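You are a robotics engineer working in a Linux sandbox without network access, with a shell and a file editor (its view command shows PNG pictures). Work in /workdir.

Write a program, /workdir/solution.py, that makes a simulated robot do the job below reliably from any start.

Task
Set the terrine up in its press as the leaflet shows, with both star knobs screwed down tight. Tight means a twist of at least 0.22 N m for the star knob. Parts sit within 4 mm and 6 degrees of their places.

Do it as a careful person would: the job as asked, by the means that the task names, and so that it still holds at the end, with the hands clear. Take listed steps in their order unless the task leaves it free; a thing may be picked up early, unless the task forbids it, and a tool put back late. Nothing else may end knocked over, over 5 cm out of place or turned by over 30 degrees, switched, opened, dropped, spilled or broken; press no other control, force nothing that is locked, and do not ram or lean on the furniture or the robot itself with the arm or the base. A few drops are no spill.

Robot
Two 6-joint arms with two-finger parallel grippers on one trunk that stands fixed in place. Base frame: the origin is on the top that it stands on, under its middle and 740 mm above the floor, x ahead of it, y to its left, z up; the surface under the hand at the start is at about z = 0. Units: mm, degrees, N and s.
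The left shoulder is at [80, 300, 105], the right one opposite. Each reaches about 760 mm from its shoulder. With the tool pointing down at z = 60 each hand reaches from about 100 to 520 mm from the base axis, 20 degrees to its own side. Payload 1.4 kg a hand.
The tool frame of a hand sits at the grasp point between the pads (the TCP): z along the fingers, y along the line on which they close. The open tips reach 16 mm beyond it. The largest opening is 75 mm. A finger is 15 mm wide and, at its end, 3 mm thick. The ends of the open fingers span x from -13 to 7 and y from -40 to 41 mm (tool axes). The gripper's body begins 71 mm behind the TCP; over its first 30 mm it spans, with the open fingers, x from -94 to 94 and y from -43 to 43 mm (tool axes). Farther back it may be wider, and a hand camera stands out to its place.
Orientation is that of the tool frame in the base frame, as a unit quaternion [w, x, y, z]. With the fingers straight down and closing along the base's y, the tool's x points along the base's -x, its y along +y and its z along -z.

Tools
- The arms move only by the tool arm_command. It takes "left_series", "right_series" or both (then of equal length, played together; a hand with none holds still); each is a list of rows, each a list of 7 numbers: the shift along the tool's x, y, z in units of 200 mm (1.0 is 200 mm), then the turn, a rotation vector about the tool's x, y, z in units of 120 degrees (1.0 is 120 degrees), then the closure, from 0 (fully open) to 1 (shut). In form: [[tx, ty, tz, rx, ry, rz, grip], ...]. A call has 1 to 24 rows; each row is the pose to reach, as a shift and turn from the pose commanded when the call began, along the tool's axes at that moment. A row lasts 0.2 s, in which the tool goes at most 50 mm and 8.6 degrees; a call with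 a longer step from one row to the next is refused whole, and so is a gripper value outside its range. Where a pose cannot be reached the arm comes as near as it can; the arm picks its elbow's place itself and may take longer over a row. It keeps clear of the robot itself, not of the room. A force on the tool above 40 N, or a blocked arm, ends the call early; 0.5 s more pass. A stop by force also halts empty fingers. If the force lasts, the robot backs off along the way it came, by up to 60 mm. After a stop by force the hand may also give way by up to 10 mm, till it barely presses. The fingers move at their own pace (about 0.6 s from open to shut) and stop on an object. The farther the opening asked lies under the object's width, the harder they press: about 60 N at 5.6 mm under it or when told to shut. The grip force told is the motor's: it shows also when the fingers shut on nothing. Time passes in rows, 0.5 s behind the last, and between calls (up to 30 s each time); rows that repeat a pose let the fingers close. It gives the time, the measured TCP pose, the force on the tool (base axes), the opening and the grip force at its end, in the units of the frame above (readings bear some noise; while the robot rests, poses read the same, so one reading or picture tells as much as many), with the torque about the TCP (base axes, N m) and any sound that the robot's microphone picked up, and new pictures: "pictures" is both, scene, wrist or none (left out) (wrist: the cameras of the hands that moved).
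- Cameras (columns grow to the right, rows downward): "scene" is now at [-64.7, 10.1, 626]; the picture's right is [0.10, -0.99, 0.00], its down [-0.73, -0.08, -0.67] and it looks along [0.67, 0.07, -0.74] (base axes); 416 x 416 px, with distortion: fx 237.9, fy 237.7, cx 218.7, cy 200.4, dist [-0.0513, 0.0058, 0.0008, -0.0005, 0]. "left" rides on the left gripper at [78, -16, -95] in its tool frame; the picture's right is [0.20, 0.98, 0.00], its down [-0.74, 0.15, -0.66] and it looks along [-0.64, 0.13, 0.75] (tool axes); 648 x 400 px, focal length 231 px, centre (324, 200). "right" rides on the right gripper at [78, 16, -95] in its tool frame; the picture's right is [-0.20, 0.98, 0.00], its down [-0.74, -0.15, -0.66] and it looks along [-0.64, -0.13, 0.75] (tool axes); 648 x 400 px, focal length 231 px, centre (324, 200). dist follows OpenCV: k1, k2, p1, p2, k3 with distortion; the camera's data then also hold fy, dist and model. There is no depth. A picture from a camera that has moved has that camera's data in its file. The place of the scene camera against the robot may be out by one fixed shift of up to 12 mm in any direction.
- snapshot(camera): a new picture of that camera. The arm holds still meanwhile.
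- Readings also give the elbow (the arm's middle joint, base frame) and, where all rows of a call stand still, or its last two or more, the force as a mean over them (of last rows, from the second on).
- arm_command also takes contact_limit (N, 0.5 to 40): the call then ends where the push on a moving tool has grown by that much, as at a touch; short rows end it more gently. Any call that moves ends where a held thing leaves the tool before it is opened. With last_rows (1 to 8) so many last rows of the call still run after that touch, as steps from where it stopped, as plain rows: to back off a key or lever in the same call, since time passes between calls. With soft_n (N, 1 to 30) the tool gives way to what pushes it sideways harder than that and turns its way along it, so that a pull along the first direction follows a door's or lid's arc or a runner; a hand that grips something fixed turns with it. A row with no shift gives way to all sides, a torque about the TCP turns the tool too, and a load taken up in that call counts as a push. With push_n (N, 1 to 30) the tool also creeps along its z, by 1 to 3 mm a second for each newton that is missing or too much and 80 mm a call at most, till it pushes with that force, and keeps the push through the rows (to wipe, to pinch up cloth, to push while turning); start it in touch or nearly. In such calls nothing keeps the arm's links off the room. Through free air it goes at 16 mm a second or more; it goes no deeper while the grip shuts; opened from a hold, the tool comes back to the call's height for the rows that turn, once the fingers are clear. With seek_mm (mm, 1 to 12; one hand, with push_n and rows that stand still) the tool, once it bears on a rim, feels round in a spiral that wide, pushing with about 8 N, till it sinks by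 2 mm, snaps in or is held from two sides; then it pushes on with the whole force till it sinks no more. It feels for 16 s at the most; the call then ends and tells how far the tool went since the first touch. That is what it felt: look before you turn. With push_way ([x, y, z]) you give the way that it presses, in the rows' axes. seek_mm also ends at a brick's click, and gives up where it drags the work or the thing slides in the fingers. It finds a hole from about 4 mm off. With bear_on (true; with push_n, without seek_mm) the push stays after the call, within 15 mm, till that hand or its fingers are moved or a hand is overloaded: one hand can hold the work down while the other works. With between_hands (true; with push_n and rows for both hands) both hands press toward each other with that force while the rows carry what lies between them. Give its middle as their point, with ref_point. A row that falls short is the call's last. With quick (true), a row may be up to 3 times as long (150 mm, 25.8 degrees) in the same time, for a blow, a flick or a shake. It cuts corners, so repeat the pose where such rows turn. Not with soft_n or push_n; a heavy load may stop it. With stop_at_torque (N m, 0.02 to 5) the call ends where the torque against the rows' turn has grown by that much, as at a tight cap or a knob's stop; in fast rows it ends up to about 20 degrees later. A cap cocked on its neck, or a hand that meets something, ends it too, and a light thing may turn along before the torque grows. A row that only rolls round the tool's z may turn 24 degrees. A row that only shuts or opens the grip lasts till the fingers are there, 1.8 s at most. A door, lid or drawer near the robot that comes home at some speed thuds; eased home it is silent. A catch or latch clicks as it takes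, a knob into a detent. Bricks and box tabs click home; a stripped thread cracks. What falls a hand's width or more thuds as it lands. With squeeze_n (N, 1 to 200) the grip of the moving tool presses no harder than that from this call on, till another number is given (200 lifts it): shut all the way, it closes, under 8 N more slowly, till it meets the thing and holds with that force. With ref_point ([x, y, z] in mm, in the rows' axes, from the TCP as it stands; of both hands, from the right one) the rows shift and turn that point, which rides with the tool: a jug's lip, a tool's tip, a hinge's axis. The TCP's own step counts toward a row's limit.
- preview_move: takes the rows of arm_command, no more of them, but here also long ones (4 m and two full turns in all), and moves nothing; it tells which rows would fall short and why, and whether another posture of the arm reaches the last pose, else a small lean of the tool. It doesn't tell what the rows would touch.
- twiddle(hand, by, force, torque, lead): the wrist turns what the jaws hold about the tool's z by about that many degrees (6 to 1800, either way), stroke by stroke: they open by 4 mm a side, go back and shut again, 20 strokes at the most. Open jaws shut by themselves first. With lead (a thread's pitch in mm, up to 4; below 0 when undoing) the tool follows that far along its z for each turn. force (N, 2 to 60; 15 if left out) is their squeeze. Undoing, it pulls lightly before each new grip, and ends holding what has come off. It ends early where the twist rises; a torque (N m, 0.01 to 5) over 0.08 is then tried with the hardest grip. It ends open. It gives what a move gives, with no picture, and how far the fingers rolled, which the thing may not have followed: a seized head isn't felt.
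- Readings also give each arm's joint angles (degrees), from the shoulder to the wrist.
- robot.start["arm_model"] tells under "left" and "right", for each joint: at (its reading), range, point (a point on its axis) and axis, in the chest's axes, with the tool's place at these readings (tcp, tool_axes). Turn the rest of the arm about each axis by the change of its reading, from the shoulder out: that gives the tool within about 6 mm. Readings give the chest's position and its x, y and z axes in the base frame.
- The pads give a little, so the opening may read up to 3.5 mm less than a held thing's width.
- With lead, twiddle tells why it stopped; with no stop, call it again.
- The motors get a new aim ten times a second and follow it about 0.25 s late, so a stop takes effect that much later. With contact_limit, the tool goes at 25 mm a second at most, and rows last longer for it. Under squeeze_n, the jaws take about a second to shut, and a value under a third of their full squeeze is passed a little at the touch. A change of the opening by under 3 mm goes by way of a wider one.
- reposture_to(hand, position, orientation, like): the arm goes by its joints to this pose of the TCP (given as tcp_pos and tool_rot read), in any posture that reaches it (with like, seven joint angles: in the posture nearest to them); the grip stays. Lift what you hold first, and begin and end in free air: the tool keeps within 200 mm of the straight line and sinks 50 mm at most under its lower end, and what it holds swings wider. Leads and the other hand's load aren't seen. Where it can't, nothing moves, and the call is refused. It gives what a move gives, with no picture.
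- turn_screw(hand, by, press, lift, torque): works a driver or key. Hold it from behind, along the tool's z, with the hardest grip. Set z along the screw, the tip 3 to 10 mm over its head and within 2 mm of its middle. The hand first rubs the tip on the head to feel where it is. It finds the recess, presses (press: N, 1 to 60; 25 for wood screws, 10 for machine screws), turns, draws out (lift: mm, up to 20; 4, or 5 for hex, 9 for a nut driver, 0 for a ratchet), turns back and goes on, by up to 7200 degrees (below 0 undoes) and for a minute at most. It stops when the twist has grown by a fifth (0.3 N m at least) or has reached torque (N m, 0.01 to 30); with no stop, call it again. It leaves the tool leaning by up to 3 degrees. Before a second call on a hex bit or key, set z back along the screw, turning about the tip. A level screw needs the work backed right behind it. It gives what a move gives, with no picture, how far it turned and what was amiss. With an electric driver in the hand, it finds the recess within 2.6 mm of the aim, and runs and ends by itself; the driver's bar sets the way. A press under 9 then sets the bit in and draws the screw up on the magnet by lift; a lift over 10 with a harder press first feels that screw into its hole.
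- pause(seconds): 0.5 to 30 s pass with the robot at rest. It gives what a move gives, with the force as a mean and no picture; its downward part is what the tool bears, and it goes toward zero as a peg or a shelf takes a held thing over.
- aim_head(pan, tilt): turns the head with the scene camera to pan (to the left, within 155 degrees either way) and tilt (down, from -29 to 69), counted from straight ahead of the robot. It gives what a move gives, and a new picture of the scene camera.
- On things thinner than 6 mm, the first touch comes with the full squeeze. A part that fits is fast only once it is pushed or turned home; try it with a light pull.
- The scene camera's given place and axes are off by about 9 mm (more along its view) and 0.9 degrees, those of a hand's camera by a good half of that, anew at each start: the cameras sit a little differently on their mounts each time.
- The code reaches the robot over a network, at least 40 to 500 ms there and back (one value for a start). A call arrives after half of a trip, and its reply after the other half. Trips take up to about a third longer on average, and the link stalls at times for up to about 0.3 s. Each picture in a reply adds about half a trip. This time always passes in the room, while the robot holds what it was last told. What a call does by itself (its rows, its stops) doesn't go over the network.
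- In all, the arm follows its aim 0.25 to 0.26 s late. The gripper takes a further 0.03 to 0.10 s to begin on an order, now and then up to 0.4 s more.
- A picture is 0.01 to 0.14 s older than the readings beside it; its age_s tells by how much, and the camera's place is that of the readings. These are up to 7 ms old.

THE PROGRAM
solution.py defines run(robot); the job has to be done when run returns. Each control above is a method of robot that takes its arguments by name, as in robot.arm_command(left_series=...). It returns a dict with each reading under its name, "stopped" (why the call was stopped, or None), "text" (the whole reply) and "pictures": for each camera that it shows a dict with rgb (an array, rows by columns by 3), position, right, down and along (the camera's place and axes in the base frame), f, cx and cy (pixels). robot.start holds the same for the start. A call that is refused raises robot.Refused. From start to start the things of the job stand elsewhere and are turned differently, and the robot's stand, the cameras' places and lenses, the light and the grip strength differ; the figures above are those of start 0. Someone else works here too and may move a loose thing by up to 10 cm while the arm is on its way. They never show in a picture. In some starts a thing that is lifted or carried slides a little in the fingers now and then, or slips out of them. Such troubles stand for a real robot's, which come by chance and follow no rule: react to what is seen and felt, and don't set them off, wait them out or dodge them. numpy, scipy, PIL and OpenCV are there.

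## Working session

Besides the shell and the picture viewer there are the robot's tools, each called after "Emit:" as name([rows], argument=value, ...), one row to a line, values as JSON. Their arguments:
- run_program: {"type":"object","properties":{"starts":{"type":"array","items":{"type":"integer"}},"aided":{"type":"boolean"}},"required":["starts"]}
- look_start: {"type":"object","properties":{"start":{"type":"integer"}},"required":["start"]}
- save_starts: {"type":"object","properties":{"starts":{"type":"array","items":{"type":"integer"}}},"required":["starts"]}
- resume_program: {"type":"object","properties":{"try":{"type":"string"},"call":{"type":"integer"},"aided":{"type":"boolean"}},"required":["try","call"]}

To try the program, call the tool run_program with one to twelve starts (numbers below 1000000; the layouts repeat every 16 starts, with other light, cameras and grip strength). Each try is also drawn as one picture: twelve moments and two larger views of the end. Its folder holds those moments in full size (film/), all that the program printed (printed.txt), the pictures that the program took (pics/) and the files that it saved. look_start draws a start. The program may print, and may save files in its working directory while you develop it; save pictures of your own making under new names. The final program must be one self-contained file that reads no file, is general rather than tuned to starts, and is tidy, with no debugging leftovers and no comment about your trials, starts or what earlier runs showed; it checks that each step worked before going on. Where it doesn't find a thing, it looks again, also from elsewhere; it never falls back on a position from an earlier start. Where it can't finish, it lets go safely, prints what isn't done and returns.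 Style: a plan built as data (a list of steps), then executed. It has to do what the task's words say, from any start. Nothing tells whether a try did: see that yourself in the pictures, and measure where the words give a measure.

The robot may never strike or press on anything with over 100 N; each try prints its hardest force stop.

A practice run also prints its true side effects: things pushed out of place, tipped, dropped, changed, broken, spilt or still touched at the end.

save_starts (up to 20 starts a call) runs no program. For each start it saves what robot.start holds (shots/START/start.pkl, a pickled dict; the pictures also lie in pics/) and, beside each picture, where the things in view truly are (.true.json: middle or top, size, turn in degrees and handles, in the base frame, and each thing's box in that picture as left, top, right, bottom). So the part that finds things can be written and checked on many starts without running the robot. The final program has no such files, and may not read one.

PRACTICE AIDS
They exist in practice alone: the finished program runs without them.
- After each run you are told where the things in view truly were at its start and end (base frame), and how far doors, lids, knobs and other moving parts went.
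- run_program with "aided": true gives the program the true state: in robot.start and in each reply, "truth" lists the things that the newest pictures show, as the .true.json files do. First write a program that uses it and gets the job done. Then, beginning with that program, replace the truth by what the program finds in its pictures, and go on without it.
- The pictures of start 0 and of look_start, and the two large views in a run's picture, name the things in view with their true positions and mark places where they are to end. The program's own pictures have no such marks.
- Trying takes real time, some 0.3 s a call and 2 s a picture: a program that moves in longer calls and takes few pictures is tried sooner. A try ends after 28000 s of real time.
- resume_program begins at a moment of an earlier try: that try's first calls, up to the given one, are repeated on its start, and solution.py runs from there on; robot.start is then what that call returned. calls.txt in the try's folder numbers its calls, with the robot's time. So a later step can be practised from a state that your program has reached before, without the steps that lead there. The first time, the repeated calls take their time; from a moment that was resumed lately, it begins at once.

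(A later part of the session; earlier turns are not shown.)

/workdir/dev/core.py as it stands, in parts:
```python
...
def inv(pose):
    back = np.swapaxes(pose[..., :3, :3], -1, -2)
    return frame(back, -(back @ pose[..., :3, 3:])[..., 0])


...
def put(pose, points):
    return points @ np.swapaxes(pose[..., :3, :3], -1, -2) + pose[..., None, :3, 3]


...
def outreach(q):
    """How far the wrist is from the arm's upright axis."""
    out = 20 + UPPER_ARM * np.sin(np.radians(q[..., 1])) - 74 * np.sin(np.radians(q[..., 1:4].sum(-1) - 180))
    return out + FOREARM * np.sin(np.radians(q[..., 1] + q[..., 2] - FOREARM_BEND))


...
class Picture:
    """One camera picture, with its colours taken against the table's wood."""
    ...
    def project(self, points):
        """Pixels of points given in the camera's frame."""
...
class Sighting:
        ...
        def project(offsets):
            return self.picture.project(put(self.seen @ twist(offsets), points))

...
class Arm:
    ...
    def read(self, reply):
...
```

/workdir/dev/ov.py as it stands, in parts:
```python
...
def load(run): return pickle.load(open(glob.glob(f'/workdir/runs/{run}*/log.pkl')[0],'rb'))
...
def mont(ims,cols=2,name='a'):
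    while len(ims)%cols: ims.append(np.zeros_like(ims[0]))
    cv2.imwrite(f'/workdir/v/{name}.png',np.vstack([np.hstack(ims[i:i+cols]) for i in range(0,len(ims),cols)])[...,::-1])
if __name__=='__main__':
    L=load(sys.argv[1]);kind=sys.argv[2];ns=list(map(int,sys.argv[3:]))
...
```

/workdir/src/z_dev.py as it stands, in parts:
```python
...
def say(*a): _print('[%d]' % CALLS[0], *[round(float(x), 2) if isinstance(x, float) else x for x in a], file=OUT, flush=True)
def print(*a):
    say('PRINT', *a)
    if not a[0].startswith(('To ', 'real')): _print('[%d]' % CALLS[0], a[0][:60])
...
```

```bash
cd /workdir && awk -F'[][]' '$2>=276 && $2<=312' runs/024_start55/say.txt | grep -vE "obs (left|right|head) press" | cut -c1-260 | head -50; cat > /tmp/e.py <<'E'
from ov import *
L=load('024_start55')
for e in L:
    if e['kind']=='move' and 290<=e['n']<=312: print(e['n'],e['h'],e['who'],'a0',e['a0'].round(1),'aim',e['aims'][-1].round(1),'q',e['q'].round(1),len(e['aims']),'out %.0f'%outreach(e['aims'][-1]))
E
./py /tmp/e.py | cut -c1-240; grep -nE "^ *(29[6-9]|30[0-3])\b" runs/024_start55/calls.txt | cut -c1-200
```

```text
[276]    obs left plate OK s0.66 l724 [ 0.7 -1.8 -0.4  0.1  0.2  0.1] wide s0.67 at [461.3  16.9  77.6] err [ 3.3 -3.1 -0.4] yaw -0.2 tilt 0
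[276]    obs left block OK s0.81 l92 [ 2.   0.2 -0.1 -0.2  2.8 -0.1] wide s0.82 at [460.9 -30.6  95. ] err [ 3.9 -2.6  5. ] yaw 5.8 tilt 180
[276]    SEAT block False [-47.3  -2.2  75. ] yaw 119.9 tilt 4.3
[276] PRINT To place the block: the block is not seen to sit well.
[283]    obs left fingers* OK s0.86 l803 [ 1.2  1.8  4.1  0.1 -0.4 -0.1] at [324.2  13.6 209.2]
[292]    obs left block OK s0.90 l80 [ 1.4  0.7 -5.1  0.3 -1.5 -0.2] at [460.4 -27.9  89.9] err [ 3.4  0.1 -0.1] yaw 6.2 tilt 180
[294]    obs left block OK s0.93 l69 [ 1.6 -0.7  0.5 -0.2 -1.2  0.1] at [459.1 -27.8  90.3] err [2.1 0.2 0.3] yaw 6.3 tilt 180
[294]    SEAT block True [-48.6  -0.   70.2] yaw 119.8 tilt 1.7
[294] CHOOSE block 58.35 ('left', (-5, 0, 14, 0), array([ 75.5,  -9.9, 148.2])) 0.1s
[294] RELAY inf (array([450., 480.]), 0) 2.0s
[297]    obs left block OK s0.92 l142 [-0.2  0.9 -0.7  0.3 -0.1 -0.1] at [143.7 154.6  12.2] err [ 1.7 -0.4 -0.8] yaw -5.1 tilt 90
[298]    REPLY: None ["left hand out of reach, approached as far as the arm can: row 4 (row 4: the arm would meet the robot's body; short by 4.0 mm and 0.0 degrees)"]
[298] PRINT To place the block: the left arm stopped: out of reach.
[300] CHOOSE block 74.99 ('left', (-5, 0, 14, 0), array([ 91. , -12. , 140.1])) 0.1s
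[300] RELAY inf (array([ 360., -150.]), 0) 1.9s
[302]    REPLY: None ["left hand out of reach, approached as far as the arm can: row 1 (row 1: the arm would meet the robot's body; short by 4.0 mm and 1.0 degrees)"]
[302] PRINT To place the block: the left arm stopped: out of reach.
[306]    REPLY: None ["left hand out of reach, approached as far as the arm can: row 4 (row 4: the arm would meet the robot's body; short by 6.0 mm and 1.0 degrees)"]
[306] PRINT To place the block: the left arm stopped: out of reach.
[310]    REPLY: None ["left hand out of reach, approached as far as the arm can: row 8 (row 8: the arm would meet the robot's body; short by 10.0 mm and 5.0 degrees)"]
[310] PRINT To place the block: the left arm stopped: out of reach.
291 left ['in_place', 'inspect', 'travel'] a0 [ 56.2  19.6  88.8  40.4 124.3  22.5] aim [ 66.4  11.6  90.5  37.3 128.   16. ] q [ 66.2  12.3  90.3  37.8 127.4  16.7] 6 out 373
293 left ['in_place', 'inspect', 'travel'] a0 [ 66.4  11.6  90.5  37.3 128.   16. ] aim [ 21.5  -4.2 109.   45.9  46.9 -74.4] q [ 21.8  -3.6 108.6  46.   47.5 -74.1] 20 out 289
296 left ['take', 'approach', 'travel'] a0 [ 21.5  -4.2 109.   45.9  46.9 -74.4] aim [121.2  -8.8 137.6  70.5 121.6 -28.8] q [120.8  -8.8 137.   70.9 122.1 -29.1] 30 out 184
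298 left ['take', 'approach', 'glide'] a0 [121.2  -8.8 137.6  70.5 121.6 -28.8] aim [117.   -6.7 143.9  59.9 123.8 -33.7] q [118.2  -7.5 141.9  63.  123.  -32.1] 7 out 178
299 left ['carry_out', 'free_hands', 'grip'] a0 [118.2  -7.5 141.9  63.  123.  -32.1] aim [118.2  -7.5 141.9  63.  123.  -32.1] q [118.2  -7.6 142.   63.  123.  -32.1] 2 out 180
300 right ['carry_out', 'free_hands', 'grip'] a0 [-138.2   15.7   71.4   85.5   89.7   -0.4] aim [-138.2   15.7   71.4   85.5   89.7   -0.4] q [-138.4   15.4   71.5   85.6   89.6   -0.6] 2 out 343
302 left ['approach', 'call', 'travel'] a0 [118.2  -7.5 141.9  63.  123.  -32.1] aim [118.   -4.5  71.4  85.5  90.5   0.4] q [119.5  -7.5  74.8  82.7  89.7  -0.8] 29 out 235
303 left ['carry_out', 'free_hands', 'grip'] a0 [119.5  -7.5  74.8  82.7  89.7  -0.8] aim [119.5  -7.5  74.8  82.7  89.7  -0.8] q [119.5  -7.5  74.7  82.8  89.7  -0.7] 2 out 225
304 left ['free_hands', 'withdraw', 'glide'] a0 [119.5  -7.5  74.8  82.7  89.7  -0.8] aim [119.5  -8.3  66.9  87.5  89.7  -0.6] q [119.2  -7.3  66.8  87.7  89.9  -0.4] 8 out 201
305 right ['carry_out', 'free_hands', 'grip'] a0 [-138.2   15.7   71.4   85.5   89.7   -0.4] aim [-138.2   15.7   71.4   85.5   89.7   -0.4] q [-138.4   15.4   71.6   85.6   89.6   -0.6] 2 out 343
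306 left ['call_any', 'call', 'travel'] a0 [119.5  -8.3  66.9  87.5  89.7  -0.6] aim [119.4  -4.5  72.6  84.5  90.2   0.4] q [119.   -5.   68.7  86.7  90.    0.1] 9 out 238
307 left ['carry_out', 'free_hands', 'grip'] a0 [119.   -5.   68.7  86.7  90.    0.1] aim [119.   -5.   68.7  86.7  90.    0.1] q [119.   -5.   68.7  86.7  90.    0.1] 2 out 227
308 left ['free_hands', 'withdraw', 'glide'] a0 [119.   -5.   68.7  86.7  90.    0.1] aim [119.1  -8.8  64.7  86.6  90.    0.4] q [119.3  -8.8  65.8  86.6  90.4   0.9] 8 out 194
309 right ['carry_out', 'free_hands', 'grip'] a0 [-138.2   15.7   71.4   85.5   89.7   -0.4] aim [-138.2   15.7   71.4   85.5   89.7   -0.4] q [-138.4   15.4   71.7   85.5   89.6   -0.6] 2 out 343
310 left ['call_any', 'call', 'travel'] a0 [119.1  -8.8  64.7  86.6  90.    0.4] aim [119.1  -4.5  71.4  85.5  90.5   0.4] q [120.   -9.4  77.   77.2  88.   -0.4] 12 out 235
311 left ['carry_out', 'free_hands', 'grip'] a0 [120.   -9.4  77.   77.2  88.   -0.4] aim [120.   -9.4  77.   77.2  88.   -0.4] q [120.   -9.4  77.   77.2  88.1  -0.3] 2 out 223
312 left ['free_hands', 'withdraw', 'glide'] a0 [120.   -9.4  77.   77.2  88.   -0.4] aim [119.7  -6.2  65.4  86.   87.5  -0.8] q [119.6  -6.2  65.3  86.   88.2  -0.5] 7 out 213
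296:296 689.4 s arm_command
297:297 689.4 s snapshot
298:298 690.9 s arm_command
299:299 691.9 s arm_command
300:300 692.9 s arm_command
301:301 700.5 s arm_command
302:302 701.3 s arm_command
303:303 702.2 s arm_command
```

```bash
cd /workdir && awk -F'[][]' '$2>=150 && $2<=262' runs/024_start50/say.txt | grep -E "tray|PRINT|REPLY" | grep -vE "ADOPT tray 1.27 False|none None" | cut -c1-230 | head -40
```

```text
[150]    obs left tray* OK s0.62 l1266 [ 0.6 -0.1 -0.5 -0.  -0.1 -0.1] wide s0.62 wide s0.62 wide s0.62 at [258.5 422.1  33.5] err [2.5 1.1 0.5] yaw -0.2 tilt 0
[152]    REPLY: stopped in row 24 (left hand): the held thing left the tool; the commanded pose is now the measured one ['stopped in row 24 (left hand): the held thing left the tool; the commanded pose is now the measured one']
[152] PRINT To place the tray: the left arm stopped: stopped in row 24 (left hand): the held thing left the tool; the commanded pose is now the measured one.
[175] ADOPT tray 1.27 (array([375.1,  33. ,  22.2]), 89, 10) 1.41[375  33  22] 1.41[377  29  16] 0.96[ 666 -444   36] 0.89[ 714 -532    7] 0.79[594 -19   2]
[175]    obs left tray OK s0.77 l366 [-0.4  0.   0.3 -0.1  0.3 -0. ] at [373.3  32.5  32.3] err [ 17.3  15.5 -36.7] yaw 13.9 tilt 32
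[177]    obs left tray FAIL s0.24 l741 [-5.4  3.6  1.  -1.6  0.1 -3.9] wide s0.43 [-9.6  3.2  0.5 -3.9 -2.3 -3.9] at [373.5  32.4  32.4] err [ 17.5  15.4 -36.6] yaw 14.0 tilt 32
[179]    obs left tray FAIL s0.10 l1097 [-2.5 -1.8  6.8  1.2  2.4 -0.6] wide s0.11 at [373.8  32.3  32.6] err [ 17.8  15.3 -36.4] yaw 14.0 tilt 32
[179] PRINT To place the tray: the tray is not where it was thought to be.
[255] ADOPT tray 1.1 (array([371.2,  34.9,  22.4]), 94, 4) 1.26[371  35  22] 1.21[374  32  16] 1.17[ 436 -695   32] 1.15[ 437 -695   32] 1.05[343  37   6]
[255]    obs head tray FAIL s0.26 l321 [ 1.6 -9.3  2.8  6.2  5.5  4. ] at [370.6  34.7  32.3] err [ 14.6  17.7 -36.7] yaw 18.7 tilt 32
[255]    obs head tray FAIL s0.25 l349 [ 2.2 -9.4  3.2  5.3  5.7  4.1] at [370.6  34.7  32.3] err [ 14.6  17.7 -36.7] yaw 18.7 tilt 32
[255]    obs head tray FAIL s0.26 l380 [ 6.3 -5.4  2.6  0.8  6.9  5.2] at [370.6  34.7  32.3] err [ 14.6  17.7 -36.7] yaw 18.7 tilt 32
[255]    obs head tray FAIL s0.26 l343 [ 0.3 -6.9  2.3  1.5  7.7  5.4] at [370.6  34.7  32.3] err [ 14.6  17.7 -36.7] yaw 18.7 tilt 32
[255]    obs head tray FAIL s0.26 l315 [ 2.8 -5.6  2.1  2.1  6.2  4.6] at [370.6  34.7  32.3] err [ 14.6  17.7 -36.7] yaw 18.7 tilt 32
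[255]    obs head tray none s0.32 l292 [ 6.9 -6.9  3.2 -1.8  7.9  5.3] at [370.6  34.7  32.3] err [ 14.6  17.7 -36.7] yaw 18.7 tilt 32
[255]    obs left tray FAIL s0.13 l984 [ 2.9  0.8  0.4 -0.6 -0.1 -0.2] at [370.6  34.7  32.3] err [ 14.6  17.7 -36.7] yaw 18.7 tilt 32
[255]    obs left tray FAIL s0.08 l670 [-1.   0.   0.3  1.7 -0.2 -0. ] at [370.6  34.7  32.3] err [ 14.6  17.7 -36.7] yaw 18.7 tilt 32
[255]    obs left tray OK s0.41 l690 [-7.5 -5.5  6.7 -2.6 14.2  6.6] at [373.1  32.3  36.5] err [ 17.1  15.3 -32.5] yaw 23.9 tilt 32
[255]    obs left tray FAIL s0.05 l405 [-1.7 -3.2 -1.9  1.3 -0.6  0.4] at [373.1  32.3  36.5] err [ 17.1  15.3 -32.5] yaw 23.9 tilt 32
[255]    obs left tray FAIL s0.23 l87 [-9.1 -6.4  1.9  2.1 -5.6  5. ] at [373.1  32.3  36.5] err [ 17.1  15.3 -32.5] yaw 23.9 tilt 32
[255]    obs left tray FAIL s0.22 l937 [ 4.3  0.4 -0.4  1.4  3.9 -3.5] at [373.1  32.3  36.5] err [ 17.1  15.3 -32.5] yaw 23.9 tilt 32
[255]    obs left tray FAIL s0.25 l293 [-1.8  2.7  1.5  4.9 -2.9  2.3] at [373.1  32.3  36.5] err [ 17.1  15.3 -32.5] yaw 23.9 tilt 32
[255]    obs right tray FAIL s0.09 l641 [-0.3 -0.6  0.7 -1.4 -1.1  0.9] at [373.1  32.3  36.5] err [ 17.1  15.3 -32.5] yaw 23.9 tilt 32
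[255]    obs right tray FAIL s0.10 l954 [-0.8 -2.1  1.3  3.1  1.8 -0.6] at [373.1  32.3  36.5] err [ 17.1  15.3 -32.5] yaw 23.9 tilt 32
[255]    obs right tray FAIL s0.22 l725 [ 1.6 -1.   1.4  0.4  0.2 -1.8] at [373.1  32.3  36.5] err [ 17.1  15.3 -32.5] yaw 23.9 tilt 32
[255]    obs right tray FAIL s0.24 l338 [ 2.6 -0.6 -1.8 -0.8  5.9 -4.8] at [373.1  32.3  36.5] err [ 17.1  15.3 -32.5] yaw 23.9 tilt 32
[255]    obs right tray OK s0.44 l154 [ 3.6  0.4  2.6  6.   5.9 -5.4] at [373.3  37.1  37.4] err [ 17.3  20.1 -31.6] yaw 17.8 tilt 32
[255]    obs right tray FAIL s0.21 l779 [-4.1 -5.7  0.3  0.5  0.  -0.3] at [373.3  37.1  37.4] err [ 17.3  20.1 -31.6] yaw 17.8 tilt 32
[255]    obs right tray FAIL s0.16 l204 [-0.  -2.3  7.9  1.3 -1.1  0.5] at [373.3  37.1  37.4] err [ 17.3  20.1 -31.6] yaw 17.8 tilt 32
[257]    obs right tray FAIL s0.20 l432 [-0.5  1.2  8.2  4.5 -2.5  1.1] wide s0.20 at [372.9  37.6  37.9] err [ 16.9  20.6 -31.1] yaw 17.9 tilt 32
[259]    obs right tray FAIL s0.15 l998 [ 0.6  0.3  0.3 -0.3 -1.6 -0.6] wide s0.15 at [372.7  37.9  38. ] err [ 16.7  20.9 -31. ] yaw 17.9 tilt 32
[259] PRINT To place the tray: the tray is not where it was thought to be.
```

```bash
cd /workdir && cat > /tmp/e.py <<'E'
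from ov import *
L=load('024_start50');ims=[]
E=[e for e in L if e['kind']=='scene' and e['n']>152][:1]
for e in E:
    im=cv2.resize((255*(e['data']['rgb'][100:270,110:385]/255.)**0.85).astype(np.uint8),(648,400),interpolation=cv2.INTER_CUBIC);ims.append(im)
W=[e for e in L if e['kind']=='wrist' and 160<e['n']<=179]
for e in W[-3:]: ims.append((255*(e['data']['rgb']/255.)**0.85).astype(np.uint8))
mont(ims,2)
last=None
for e in L:
    if e['kind'] in('scene','obs') and e.get('truth') and 150<e['n']<720:
        t=[(t['centre'],t['yaw'],t['tilt']) for t in e['truth'] if t['name']=='drip tray']
        if t and t!=last: print(e['n'],t);last=t
E
./py /tmp/e.py | head -14; awk -F'[][]' '$2>=600 && $2<=690' runs/024_start50/say.txt | grep -E "tray|PRINT|REPLY" | grep -vE "ADOPT tray 1.27 False|none None|FAIL" | cut -c1-200 | head -20
```

```text
158 [([356.0, 17.0, 69.0], -105.0, 32)]
579 [([356.0, 23.0, 56.0], -105.0, 22)]
666 [([356.0, 23.0, 81.0], -105.0, 21)]
668 [([366.0, 38.0, 45.0], -96.0, 1)]
671 [([365.0, 38.0, 36.0], -95.0, 2)]
677 [([364.0, 38.0, 21.0], -95.0, 0)]
705 [([365.0, 39.0, 21.0], -95.0, 0)]
[600] ADOPT tray 1.1 (array([330.5, 793.8,  -4.9]), -90, 7) 1.23[331 794  -5] 1.01[598  -9   6] 0.98[647 -84   8] 0.98[342  43  17] 0.97[345  43   9]
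[600]    obs left tray none s0.33 l263 [-0.8  3.5 12.3  2.9 -1.6 -3. ] at [330.9 795.    5. ] err [-25.1 772.  -51. ] yaw 15.2 tilt 22
[600]    obs left tray OK s0.41 l520 [ 2.6 -2.2 -9.6  1.6 19.2  3.7] at [328.9 788.9  -3. ] err [-27.1 765.9 -59. ] yaw 18.2 tilt 22
[600]    obs left tray OK s0.44 l493 [-2.5 -0.6  0.3 -0.  -0.5 -0.2] at [327.5 792.1  -3.8] err [-28.5 769.1 -59.8] yaw 17.8 tilt 22
[600]    obs left tray none s0.29 l36 [ 0.8  0.1 -0.4 -0.  -0.1  0. ] at [327.5 792.1  -3.8] err [-28.5 769.1 -59.8] yaw 17.8 tilt 22
[600]    obs right tray none s0.29 l154 [ 2.8 -2.6 -7.9 -0.1 -0.4  0.2] at [327.5 792.1  -3.8] err [-28.5 769.1 -59.8] yaw 17.8 tilt 22
[600] CHOOSE tray inf None 0.0s
[600] CHOOSE tray inf None 0.0s
[600] CHOOSE tray inf None 0.0s
[600] PRINT To place the tray: the tray cannot be brought to its place from where it seems to be.
[650] ADOPT tray 1.1 (array([361.1,   5.9,  36.2]), -104, 22) 1.14[601 -10   7] 1.12[361   6  36] 1.09[353  35  11] 1.05[351  21  36] 1.04[340  40   6]
[650]    obs head tray OK s0.46 l292 [ 1.4  3.3  1.9 -4.1  1.6  2. ] at [364.6   8.   48.2] err [  8.6 -15.   -7.8] yaw 2.8 tilt 22
[650]    obs head tray OK s0.44 l333 [-0.2 -0.   0.5 -0.6 -0.4 -0.4] at [364.8   8.4  48.5] err [  8.8 -14.6  -7.5] yaw 2.4 tilt 22
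[650]    obs head tray none s0.38 l322 [ 0.5 -0.3  0.5 -0.2 -0.7 -0.6] at [364.8   8.4  48.5] err [  8.8 -14.6  -7.5] yaw 2.4 tilt 22
[650]    obs head tray none s0.39 l305 [ 0.3 -0.3  0.5 -0.1 -0.2 -0.1] at [364.8   8.4  48.5] err [  8.8 -14.6  -7.5] yaw 2.4 tilt 22
[650]    obs head tray none s0.37 l264 [ 0.7 -0.7  1.3 -0.5 -0.1 -0.1] at [364.8   8.4  48.5] err [  8.8 -14.6  -7.5] yaw 2.4 tilt 22
[650]    obs head tray none s0.37 l298 [ 1.4 -1.7  2.9 -0.6 -0.6 -0.4] at [364.8   8.4  48.5] err [  8.8 -14.6  -7.5] yaw 2.4 tilt 22
[650]    obs left tray OK s0.60 l788 [-1.7 -3.3 -0.4  3.6 -0.5 -1.2] at [364.3   9.4  49. ] err [  8.3 -13.6  -7. ] yaw 1.2 tilt 22
[650]    obs left tray OK s0.62 l277 [-2.2 -6.9 -1.2 -0.6 -0.9 -0.6] at [363.2   9.1  50.1] err [  7.2 -13.9  -5.9] yaw 1.0 tilt 22
[650]    obs left tray none s0.28 l1034 [ 0.9  2.4  1.5  0.7 -0.5 -0. ] at [363.2   9.1  50.1] err [  7.2 -13.9  -5.9] yaw 1.0 tilt 22
```

View /workdir/v/a.png

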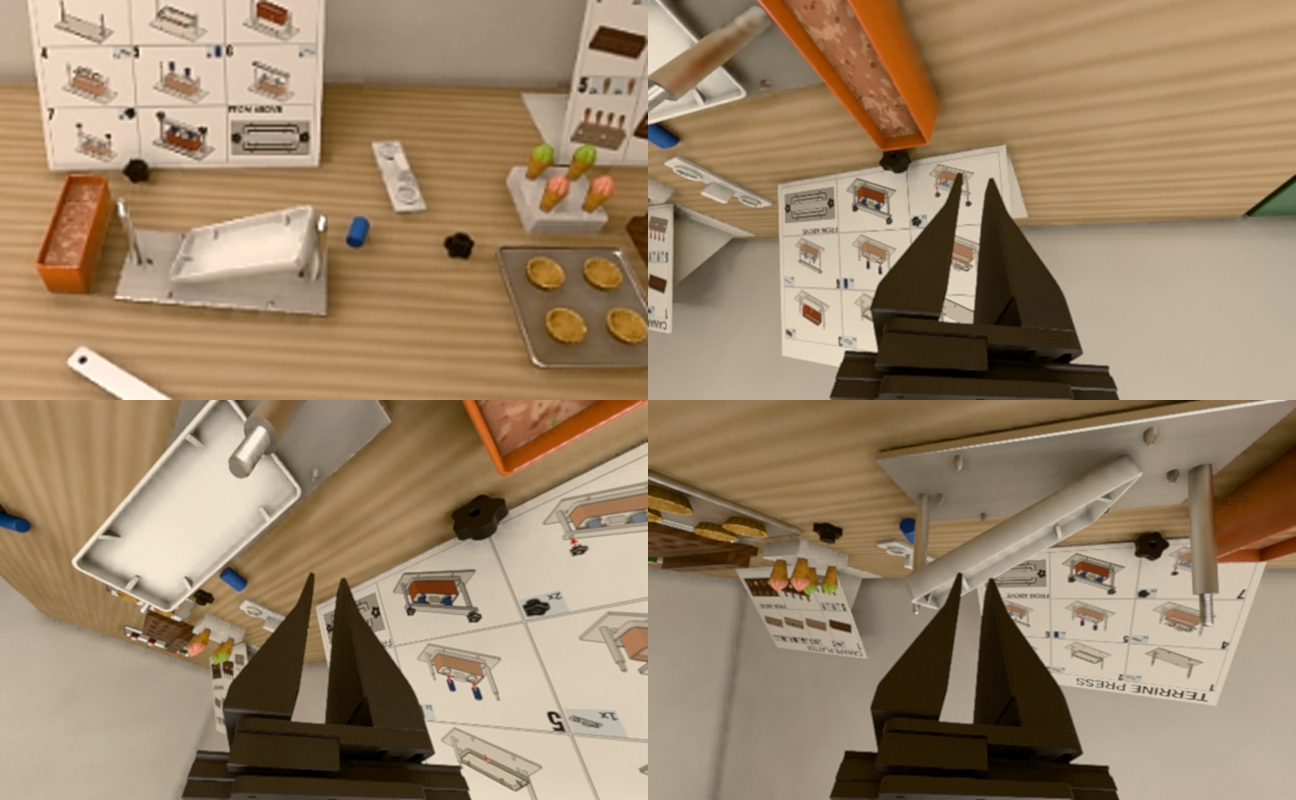

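```bash
cd /workdir && awk -F'[][]' '$2>=232 && $2<=280' runs/024_start58/say.txt | grep -vE "obs (left|right|head) (press|plate)|RELAY" | cut -c1-200 | head -36; awk -F'[][]' '$2>=338 && $2<=346' runs/024_start60/say.txt | grep -E "CHOOSE|ADOPT block" | cut -c1-200 | head -4
```

```text
[232]    obs right block OK s0.84 l138 [ 1.6 -1.9 -0.3 -2.4 -1.4 -0. ] wide s0.83 at [ 494.7 -457.4   12.8] err [ 4.7 -7.4 -0.2] yaw 3.1 tilt 90
[234]    obs right block OK s0.74 l143 [-0.  -0.5  0.5 -0.1  0.3 -0.1] wide s0.73 at [ 494.3 -457.2   13. ] err [ 4.3 -7.2  0. ] yaw 1.4 tilt 90
[239]    obs right block* OK s0.70 l64 [ 0.9  0.4 -0.4 -0.2 -0.3 -0.1] wide s0.78 wide s0.72 wide s0.73 at [ 493.6 -457.9   36.5] err [ 4.6 -6.9  1.5] yaw 2.1 tilt 90
[241]    obs right block* OK s0.63 l67 [-0.2  0.2 -0.1 -0.1  0.2 -0. ] wide s0.78 [-5.4 -0.2  2.2 -0.6  9.4  0.3] wide s0.79 [-6.1 -0.2  2.6 -0.7 10.5  0.3] at [ 253.1 -164.8  110.3] err [ 5.1 -0.8  4
[242]       mv insert.settle.glide [ 1.5 -0.3 15.5  0.2 -0.5  0.1] F [-1.2, -1.2, -2.2] w 23.5
[243]    obs right block* OK s0.89 l63 [-0.3 -0.1  0.5 -0.5  0.4  0.1] at [ 254.4 -166.7  105.4] err [ 5.4 -0.7  4.4] yaw -3.0 tilt 172
[244]       mv insert.settle.glide [ 1.   0.2 12.6  0.1 -0.2  0.2] F [1.4, -0.8, 0.9] w 23.5
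[245]       mv insert.settle.glide [-0.3  0.1 11.   0.3  0.4 -0.2] F [2.1, -0.6, 0.4] w 23.5
[246]       mv insert.sinks.glide [0.2 2.3 5.6 1.1 0.  0.1] F [-0.3, -1.1, 4.4] w 23.5
[248]       mv insert.sinks.wiggle [ 0.9  1.8  6.1  1.1 -0.1  0. ] F [-1.5, 0.1, -0.3] w 23.5
[249]       mv place.insert.glide [ 1.3  1.8 15.2  1.2  0.1  0.3] F [-0.2, -0.6, -2.6] w 23.5
[249]    ASIDE [-0.4 -0.3  0.   0.   0.   0. ]
[250]       mv insert.settle.glide [-1.3 -0.3 15.2  0.2  0.3 -0.3] F [-0.2, 0.7, -0.4] w 23.5
[251]    obs right block* OK s0.84 l64 [-0.4 -0.2  1.  -0.2  0.4  0.2] wide s0.89 wide s0.89 at [ 252.  -166.6  105.1] err [ 5.  -0.6  5.1] yaw -2.1 tilt 171
[252]       mv insert.settle.glide [-0.5 -0.1 11.4  0.1  0.1 -0.1] F [-2.4, 1.3, 0.1] w 23.5
[253]       mv insert.sinks.glide [ 0.6  2.9  6.3  1.8 -0.4 -0.2] F [0.0, 1.1, 2.5] w 23.5
[255]       mv insert.sinks.wiggle [-0.1  3.5  6.9  2.  -0.1 -0.1] F [-0.2, 0.9, 0.2] w 23.5
[256]       mv place.insert.glide [ 0.3  3.7 15.5  1.9 -0.2  0.1] F [0.6, -0.5, -0.7] w 23.5
[256]    ASIDE [-0.4 -0.3  0.   0.   0.   0. ]
[257]       mv insert.settle.glide [ 1.1 -0.5 16.5  0.1 -0.   0. ] F [-1.3, -0.2, -2.5] w 23.5
[258]       mv insert.settle.glide [ 0.7 -0.8 15.5 -0.2 -0.2 -0.4] F [3.3, -1.8, 1.0] w 23.5
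[259]    obs right block* OK s0.90 l60 [ 0.1  0.   0.1 -0.2  0.1 -0. ] at [ 255.3 -170.3  104.8] err [ 5.3 -0.3  4.8] yaw -2.1 tilt 170
[260]       mv insert.settle.glide [-0.7  0.  10.8  0.1  0.3  0.1] F [0.9, -0.3, 1.7] w 23.5
[261]       mv insert.sinks.glide [ 0.4  3.2  6.4  1.9 -0.1 -0.1] F [0.3, 0.0, 3.8] w 23.5
[263]       mv insert.sinks.wiggle [-0.3  3.6  7.   1.8 -0.1 -0.1] F [-0.9, 0.8, 0.7] w 23.5
[264]       mv place.insert.glide [ 0.5  3.5 16.2  1.7 -0.4  0.2] F [-0.1, 0.0, -2.2] w 23.5
[264]    ASIDE [-0.4 -0.3  0.   0.   0.   0. ]
[265]       mv insert.settle.glide [ 0.2 -0.1 16.3  0.1 -0.2 -0.2] F [-0.9, -0.2, -1.1] w 23.5
[266]    obs right block* OK s0.92 l61 [ 0.1 -0.   0.1 -0.2 -0.1  0. ] at [ 255.  -169.8  105.6] err [ 5.  -0.8  5.6] yaw -2.5 tilt 170
[267]       mv insert.settle.glide [-0.1 -0.7 11.5  0.   0.2 -0. ] F [-0.1, -0.2, 0.8] w 23.5
[268]       mv insert.sinks.glide [-0.1  3.6  6.5  1.5 -0.4 -0. ] F [-1.5, 0.0, 4.2] w 23.5
[270]       mv insert.sinks.wiggle [-0.2  3.7  6.8  1.9 -0.  -0.2] F [-1.4, 0.3, 0.0] w 23.5
[271]       mv place.insert.glide [ 0.1  4.  15.5  1.9 -0.1 -0. ] F [-0.6, -0.3, -1.7] w 23.5
[271]    ASIDE [-0.4 -0.3  0.   0.   0.   0. ]
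[272]       mv insert.settle.glide [ 0.1 -0.6 15.3  0.1 -0.  -0.1] F [0.0, 0.6, -2.0] w 23.5
[273]    obs right block* OK s0.90 l62 [ 0.   0.   0.  -0.1 -0.1 -0. ] at [ 255.2 -170.1  104.7] err [ 5.2 -1.1  5.7] yaw -2.4 tilt 170
[346] CHOOSE block inf None 0.1s
[346] CHOOSE block inf None 0.1s
[346] CHOOSE block inf None 0.1s
```

```bash
cd /workdir && cat > dev/kn.py <<'E'
from ov import *
import re,ast
def cases():
    out=[]
    for s in (48,49,50,52,53,55,56,57,58,60,61,62):
        run='024_start%d'%s;txt=open(f'/workdir/runs/{run}/say.txt').read();L=None
        for m in re.finditer(r'\[(\d+)\] STRESS view (\[.*?\]) (\d+)',txt):
            L=L or load(run);n=int(m[1]);e=next(e for e in L if e['kind']=='wrist' and e['n']==n)
            c=ast.literal_eval(m[2]);yaw=next(t['yaw'] for x in L if x['kind']=='scene' for t in x['truth'] if list(t['centre'])==c)
            out.append((s,n,np.array(c),int(m[3]),yaw,e))
    return out
if __name__=='__main__':
    C=cases();pickle.dump(C,open('/workdir/dev/knobs.pkl','wb'));ims=[]
    for s,n,c,tilt,yaw,e in C:
        p=Picture(e['data'],e['wood']);px=p.project(put(inv(e['camera']),c[None]))[0].astype(int)
        im=np.pad((255*(e['data']['rgb']/255.)**0.55).astype(np.uint8),((60,60),(60,60),(0,0)))[px[1]+25:px[1]+95,px[0]+25:px[0]+95]
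        im=cv2.resize(im,(175,175),interpolation=cv2.INTER_CUBIC);cv2.putText(im,'%d t%d z%d'%(s,tilt,c[2]),(2,12),0,0.45,(255,255,0),1);ims.append(im)
    mont(ims,8)
E
./py dev/kn.py
```

```text
(no output)
```

View /workdir/v/a.png

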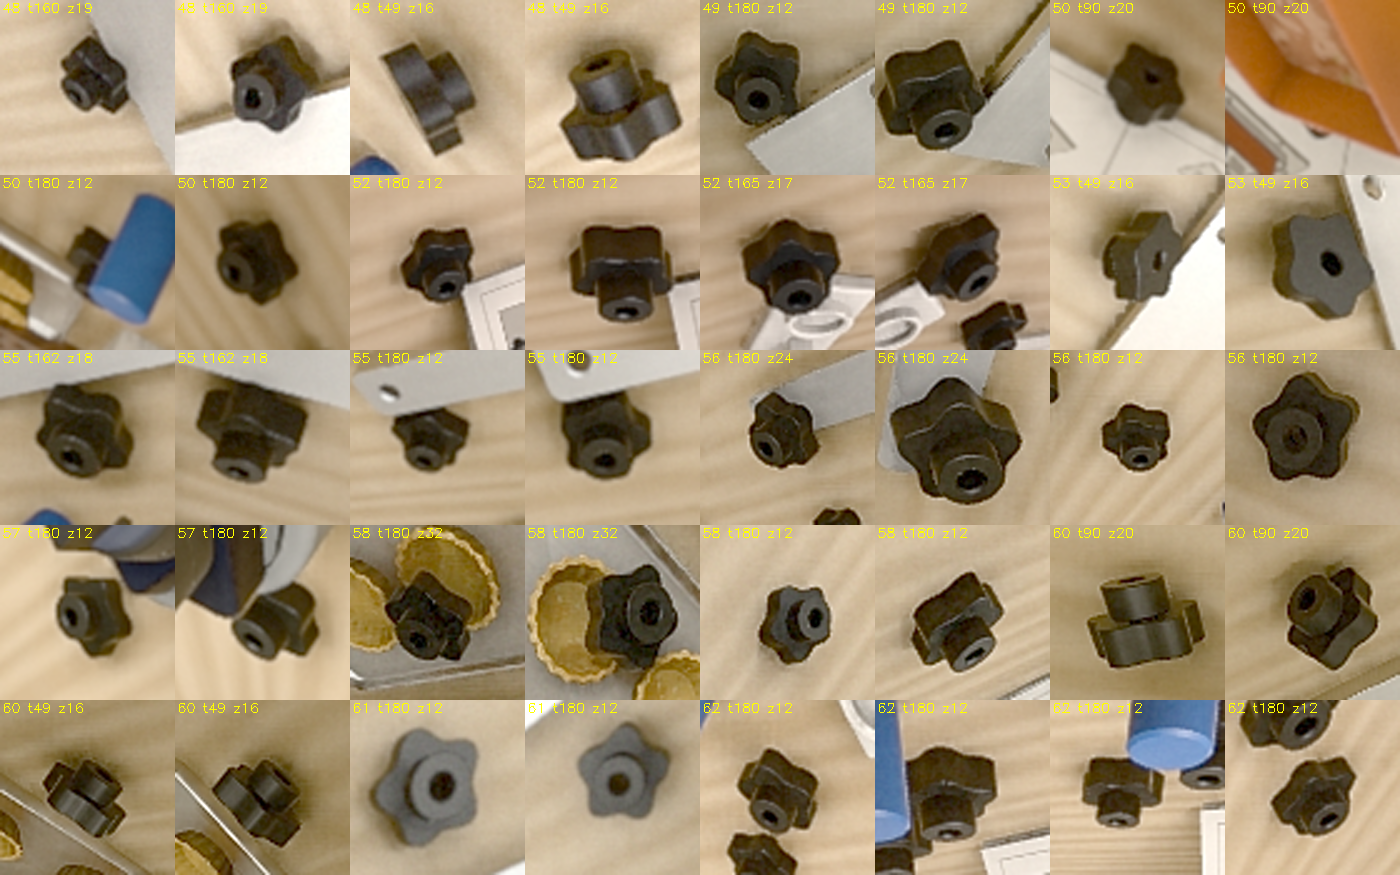

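```bash
cd /workdir; ls; ls src dev; wc -l src/*.py; cat mk.sh
```

```text
__pycache__
dev
mk.sh
old
pics
py
runs
shots
solution.py
src
start0
v
dev:
base.py
bias.py
c1.pkl
c1.py
c2.py
c3.pkl
c3.py
c4.py
c5.py
col.py
core.py
dims.py
drops.py
e1.py
e2.py
e3.py
e4.py
ed.py
fr.py
full.py
g1.pkl
g1.py
g2.pkl
g2.py
g3.pkl
g3.py
g4.py
g5.pkl
g5.py
hq.py
ins.py
k1.py
k2.py
k3.py
k4.py
kin0.py
kn.py
knobs.pkl
lay.py
mk0.pkl
mock.py
mockall.sh
mont.py
mv0.py
off.py
ov.py
reach.py
sb.py
sb2.py
sc.py
scenes.pkl
smoke.py
st.py
stk.py
stk2.py
stv.py
sv.py
sw.py
t1.py
t2.py
t3.py
t4.py
t5.py
t6.py
t7.py
tb.py
tl.py
tq.py
ts.py
tw.py
vis0.py

src:
a_geometry.py
b_parts.py
c_vision.py
d_belief.py
e_arm.py
f_room.py
g_planner.py
h_survey.py
i_job.py
y_stress.txt
y_stress2.txt
z_dev.py
   182 src/a_geometry.py
   190 src/b_parts.py
   194 src/c_vision.py
   154 src/d_belief.py
   258 src/e_arm.py
   111 src/f_room.py
   174 src/g_planner.py
   174 src/h_survey.py
   525 src/i_job.py
    71 src/z_dev.py
  2033 total
#!/bin/bash
# mk.sh [extra files]: development build
cd /workdir/src; cat [a-i]_*.py z_dev.py "$@" > ../solution.py; cat [a-i]_*.py > ../dev/core.py; python3 -m py_compile ../solution.py
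```

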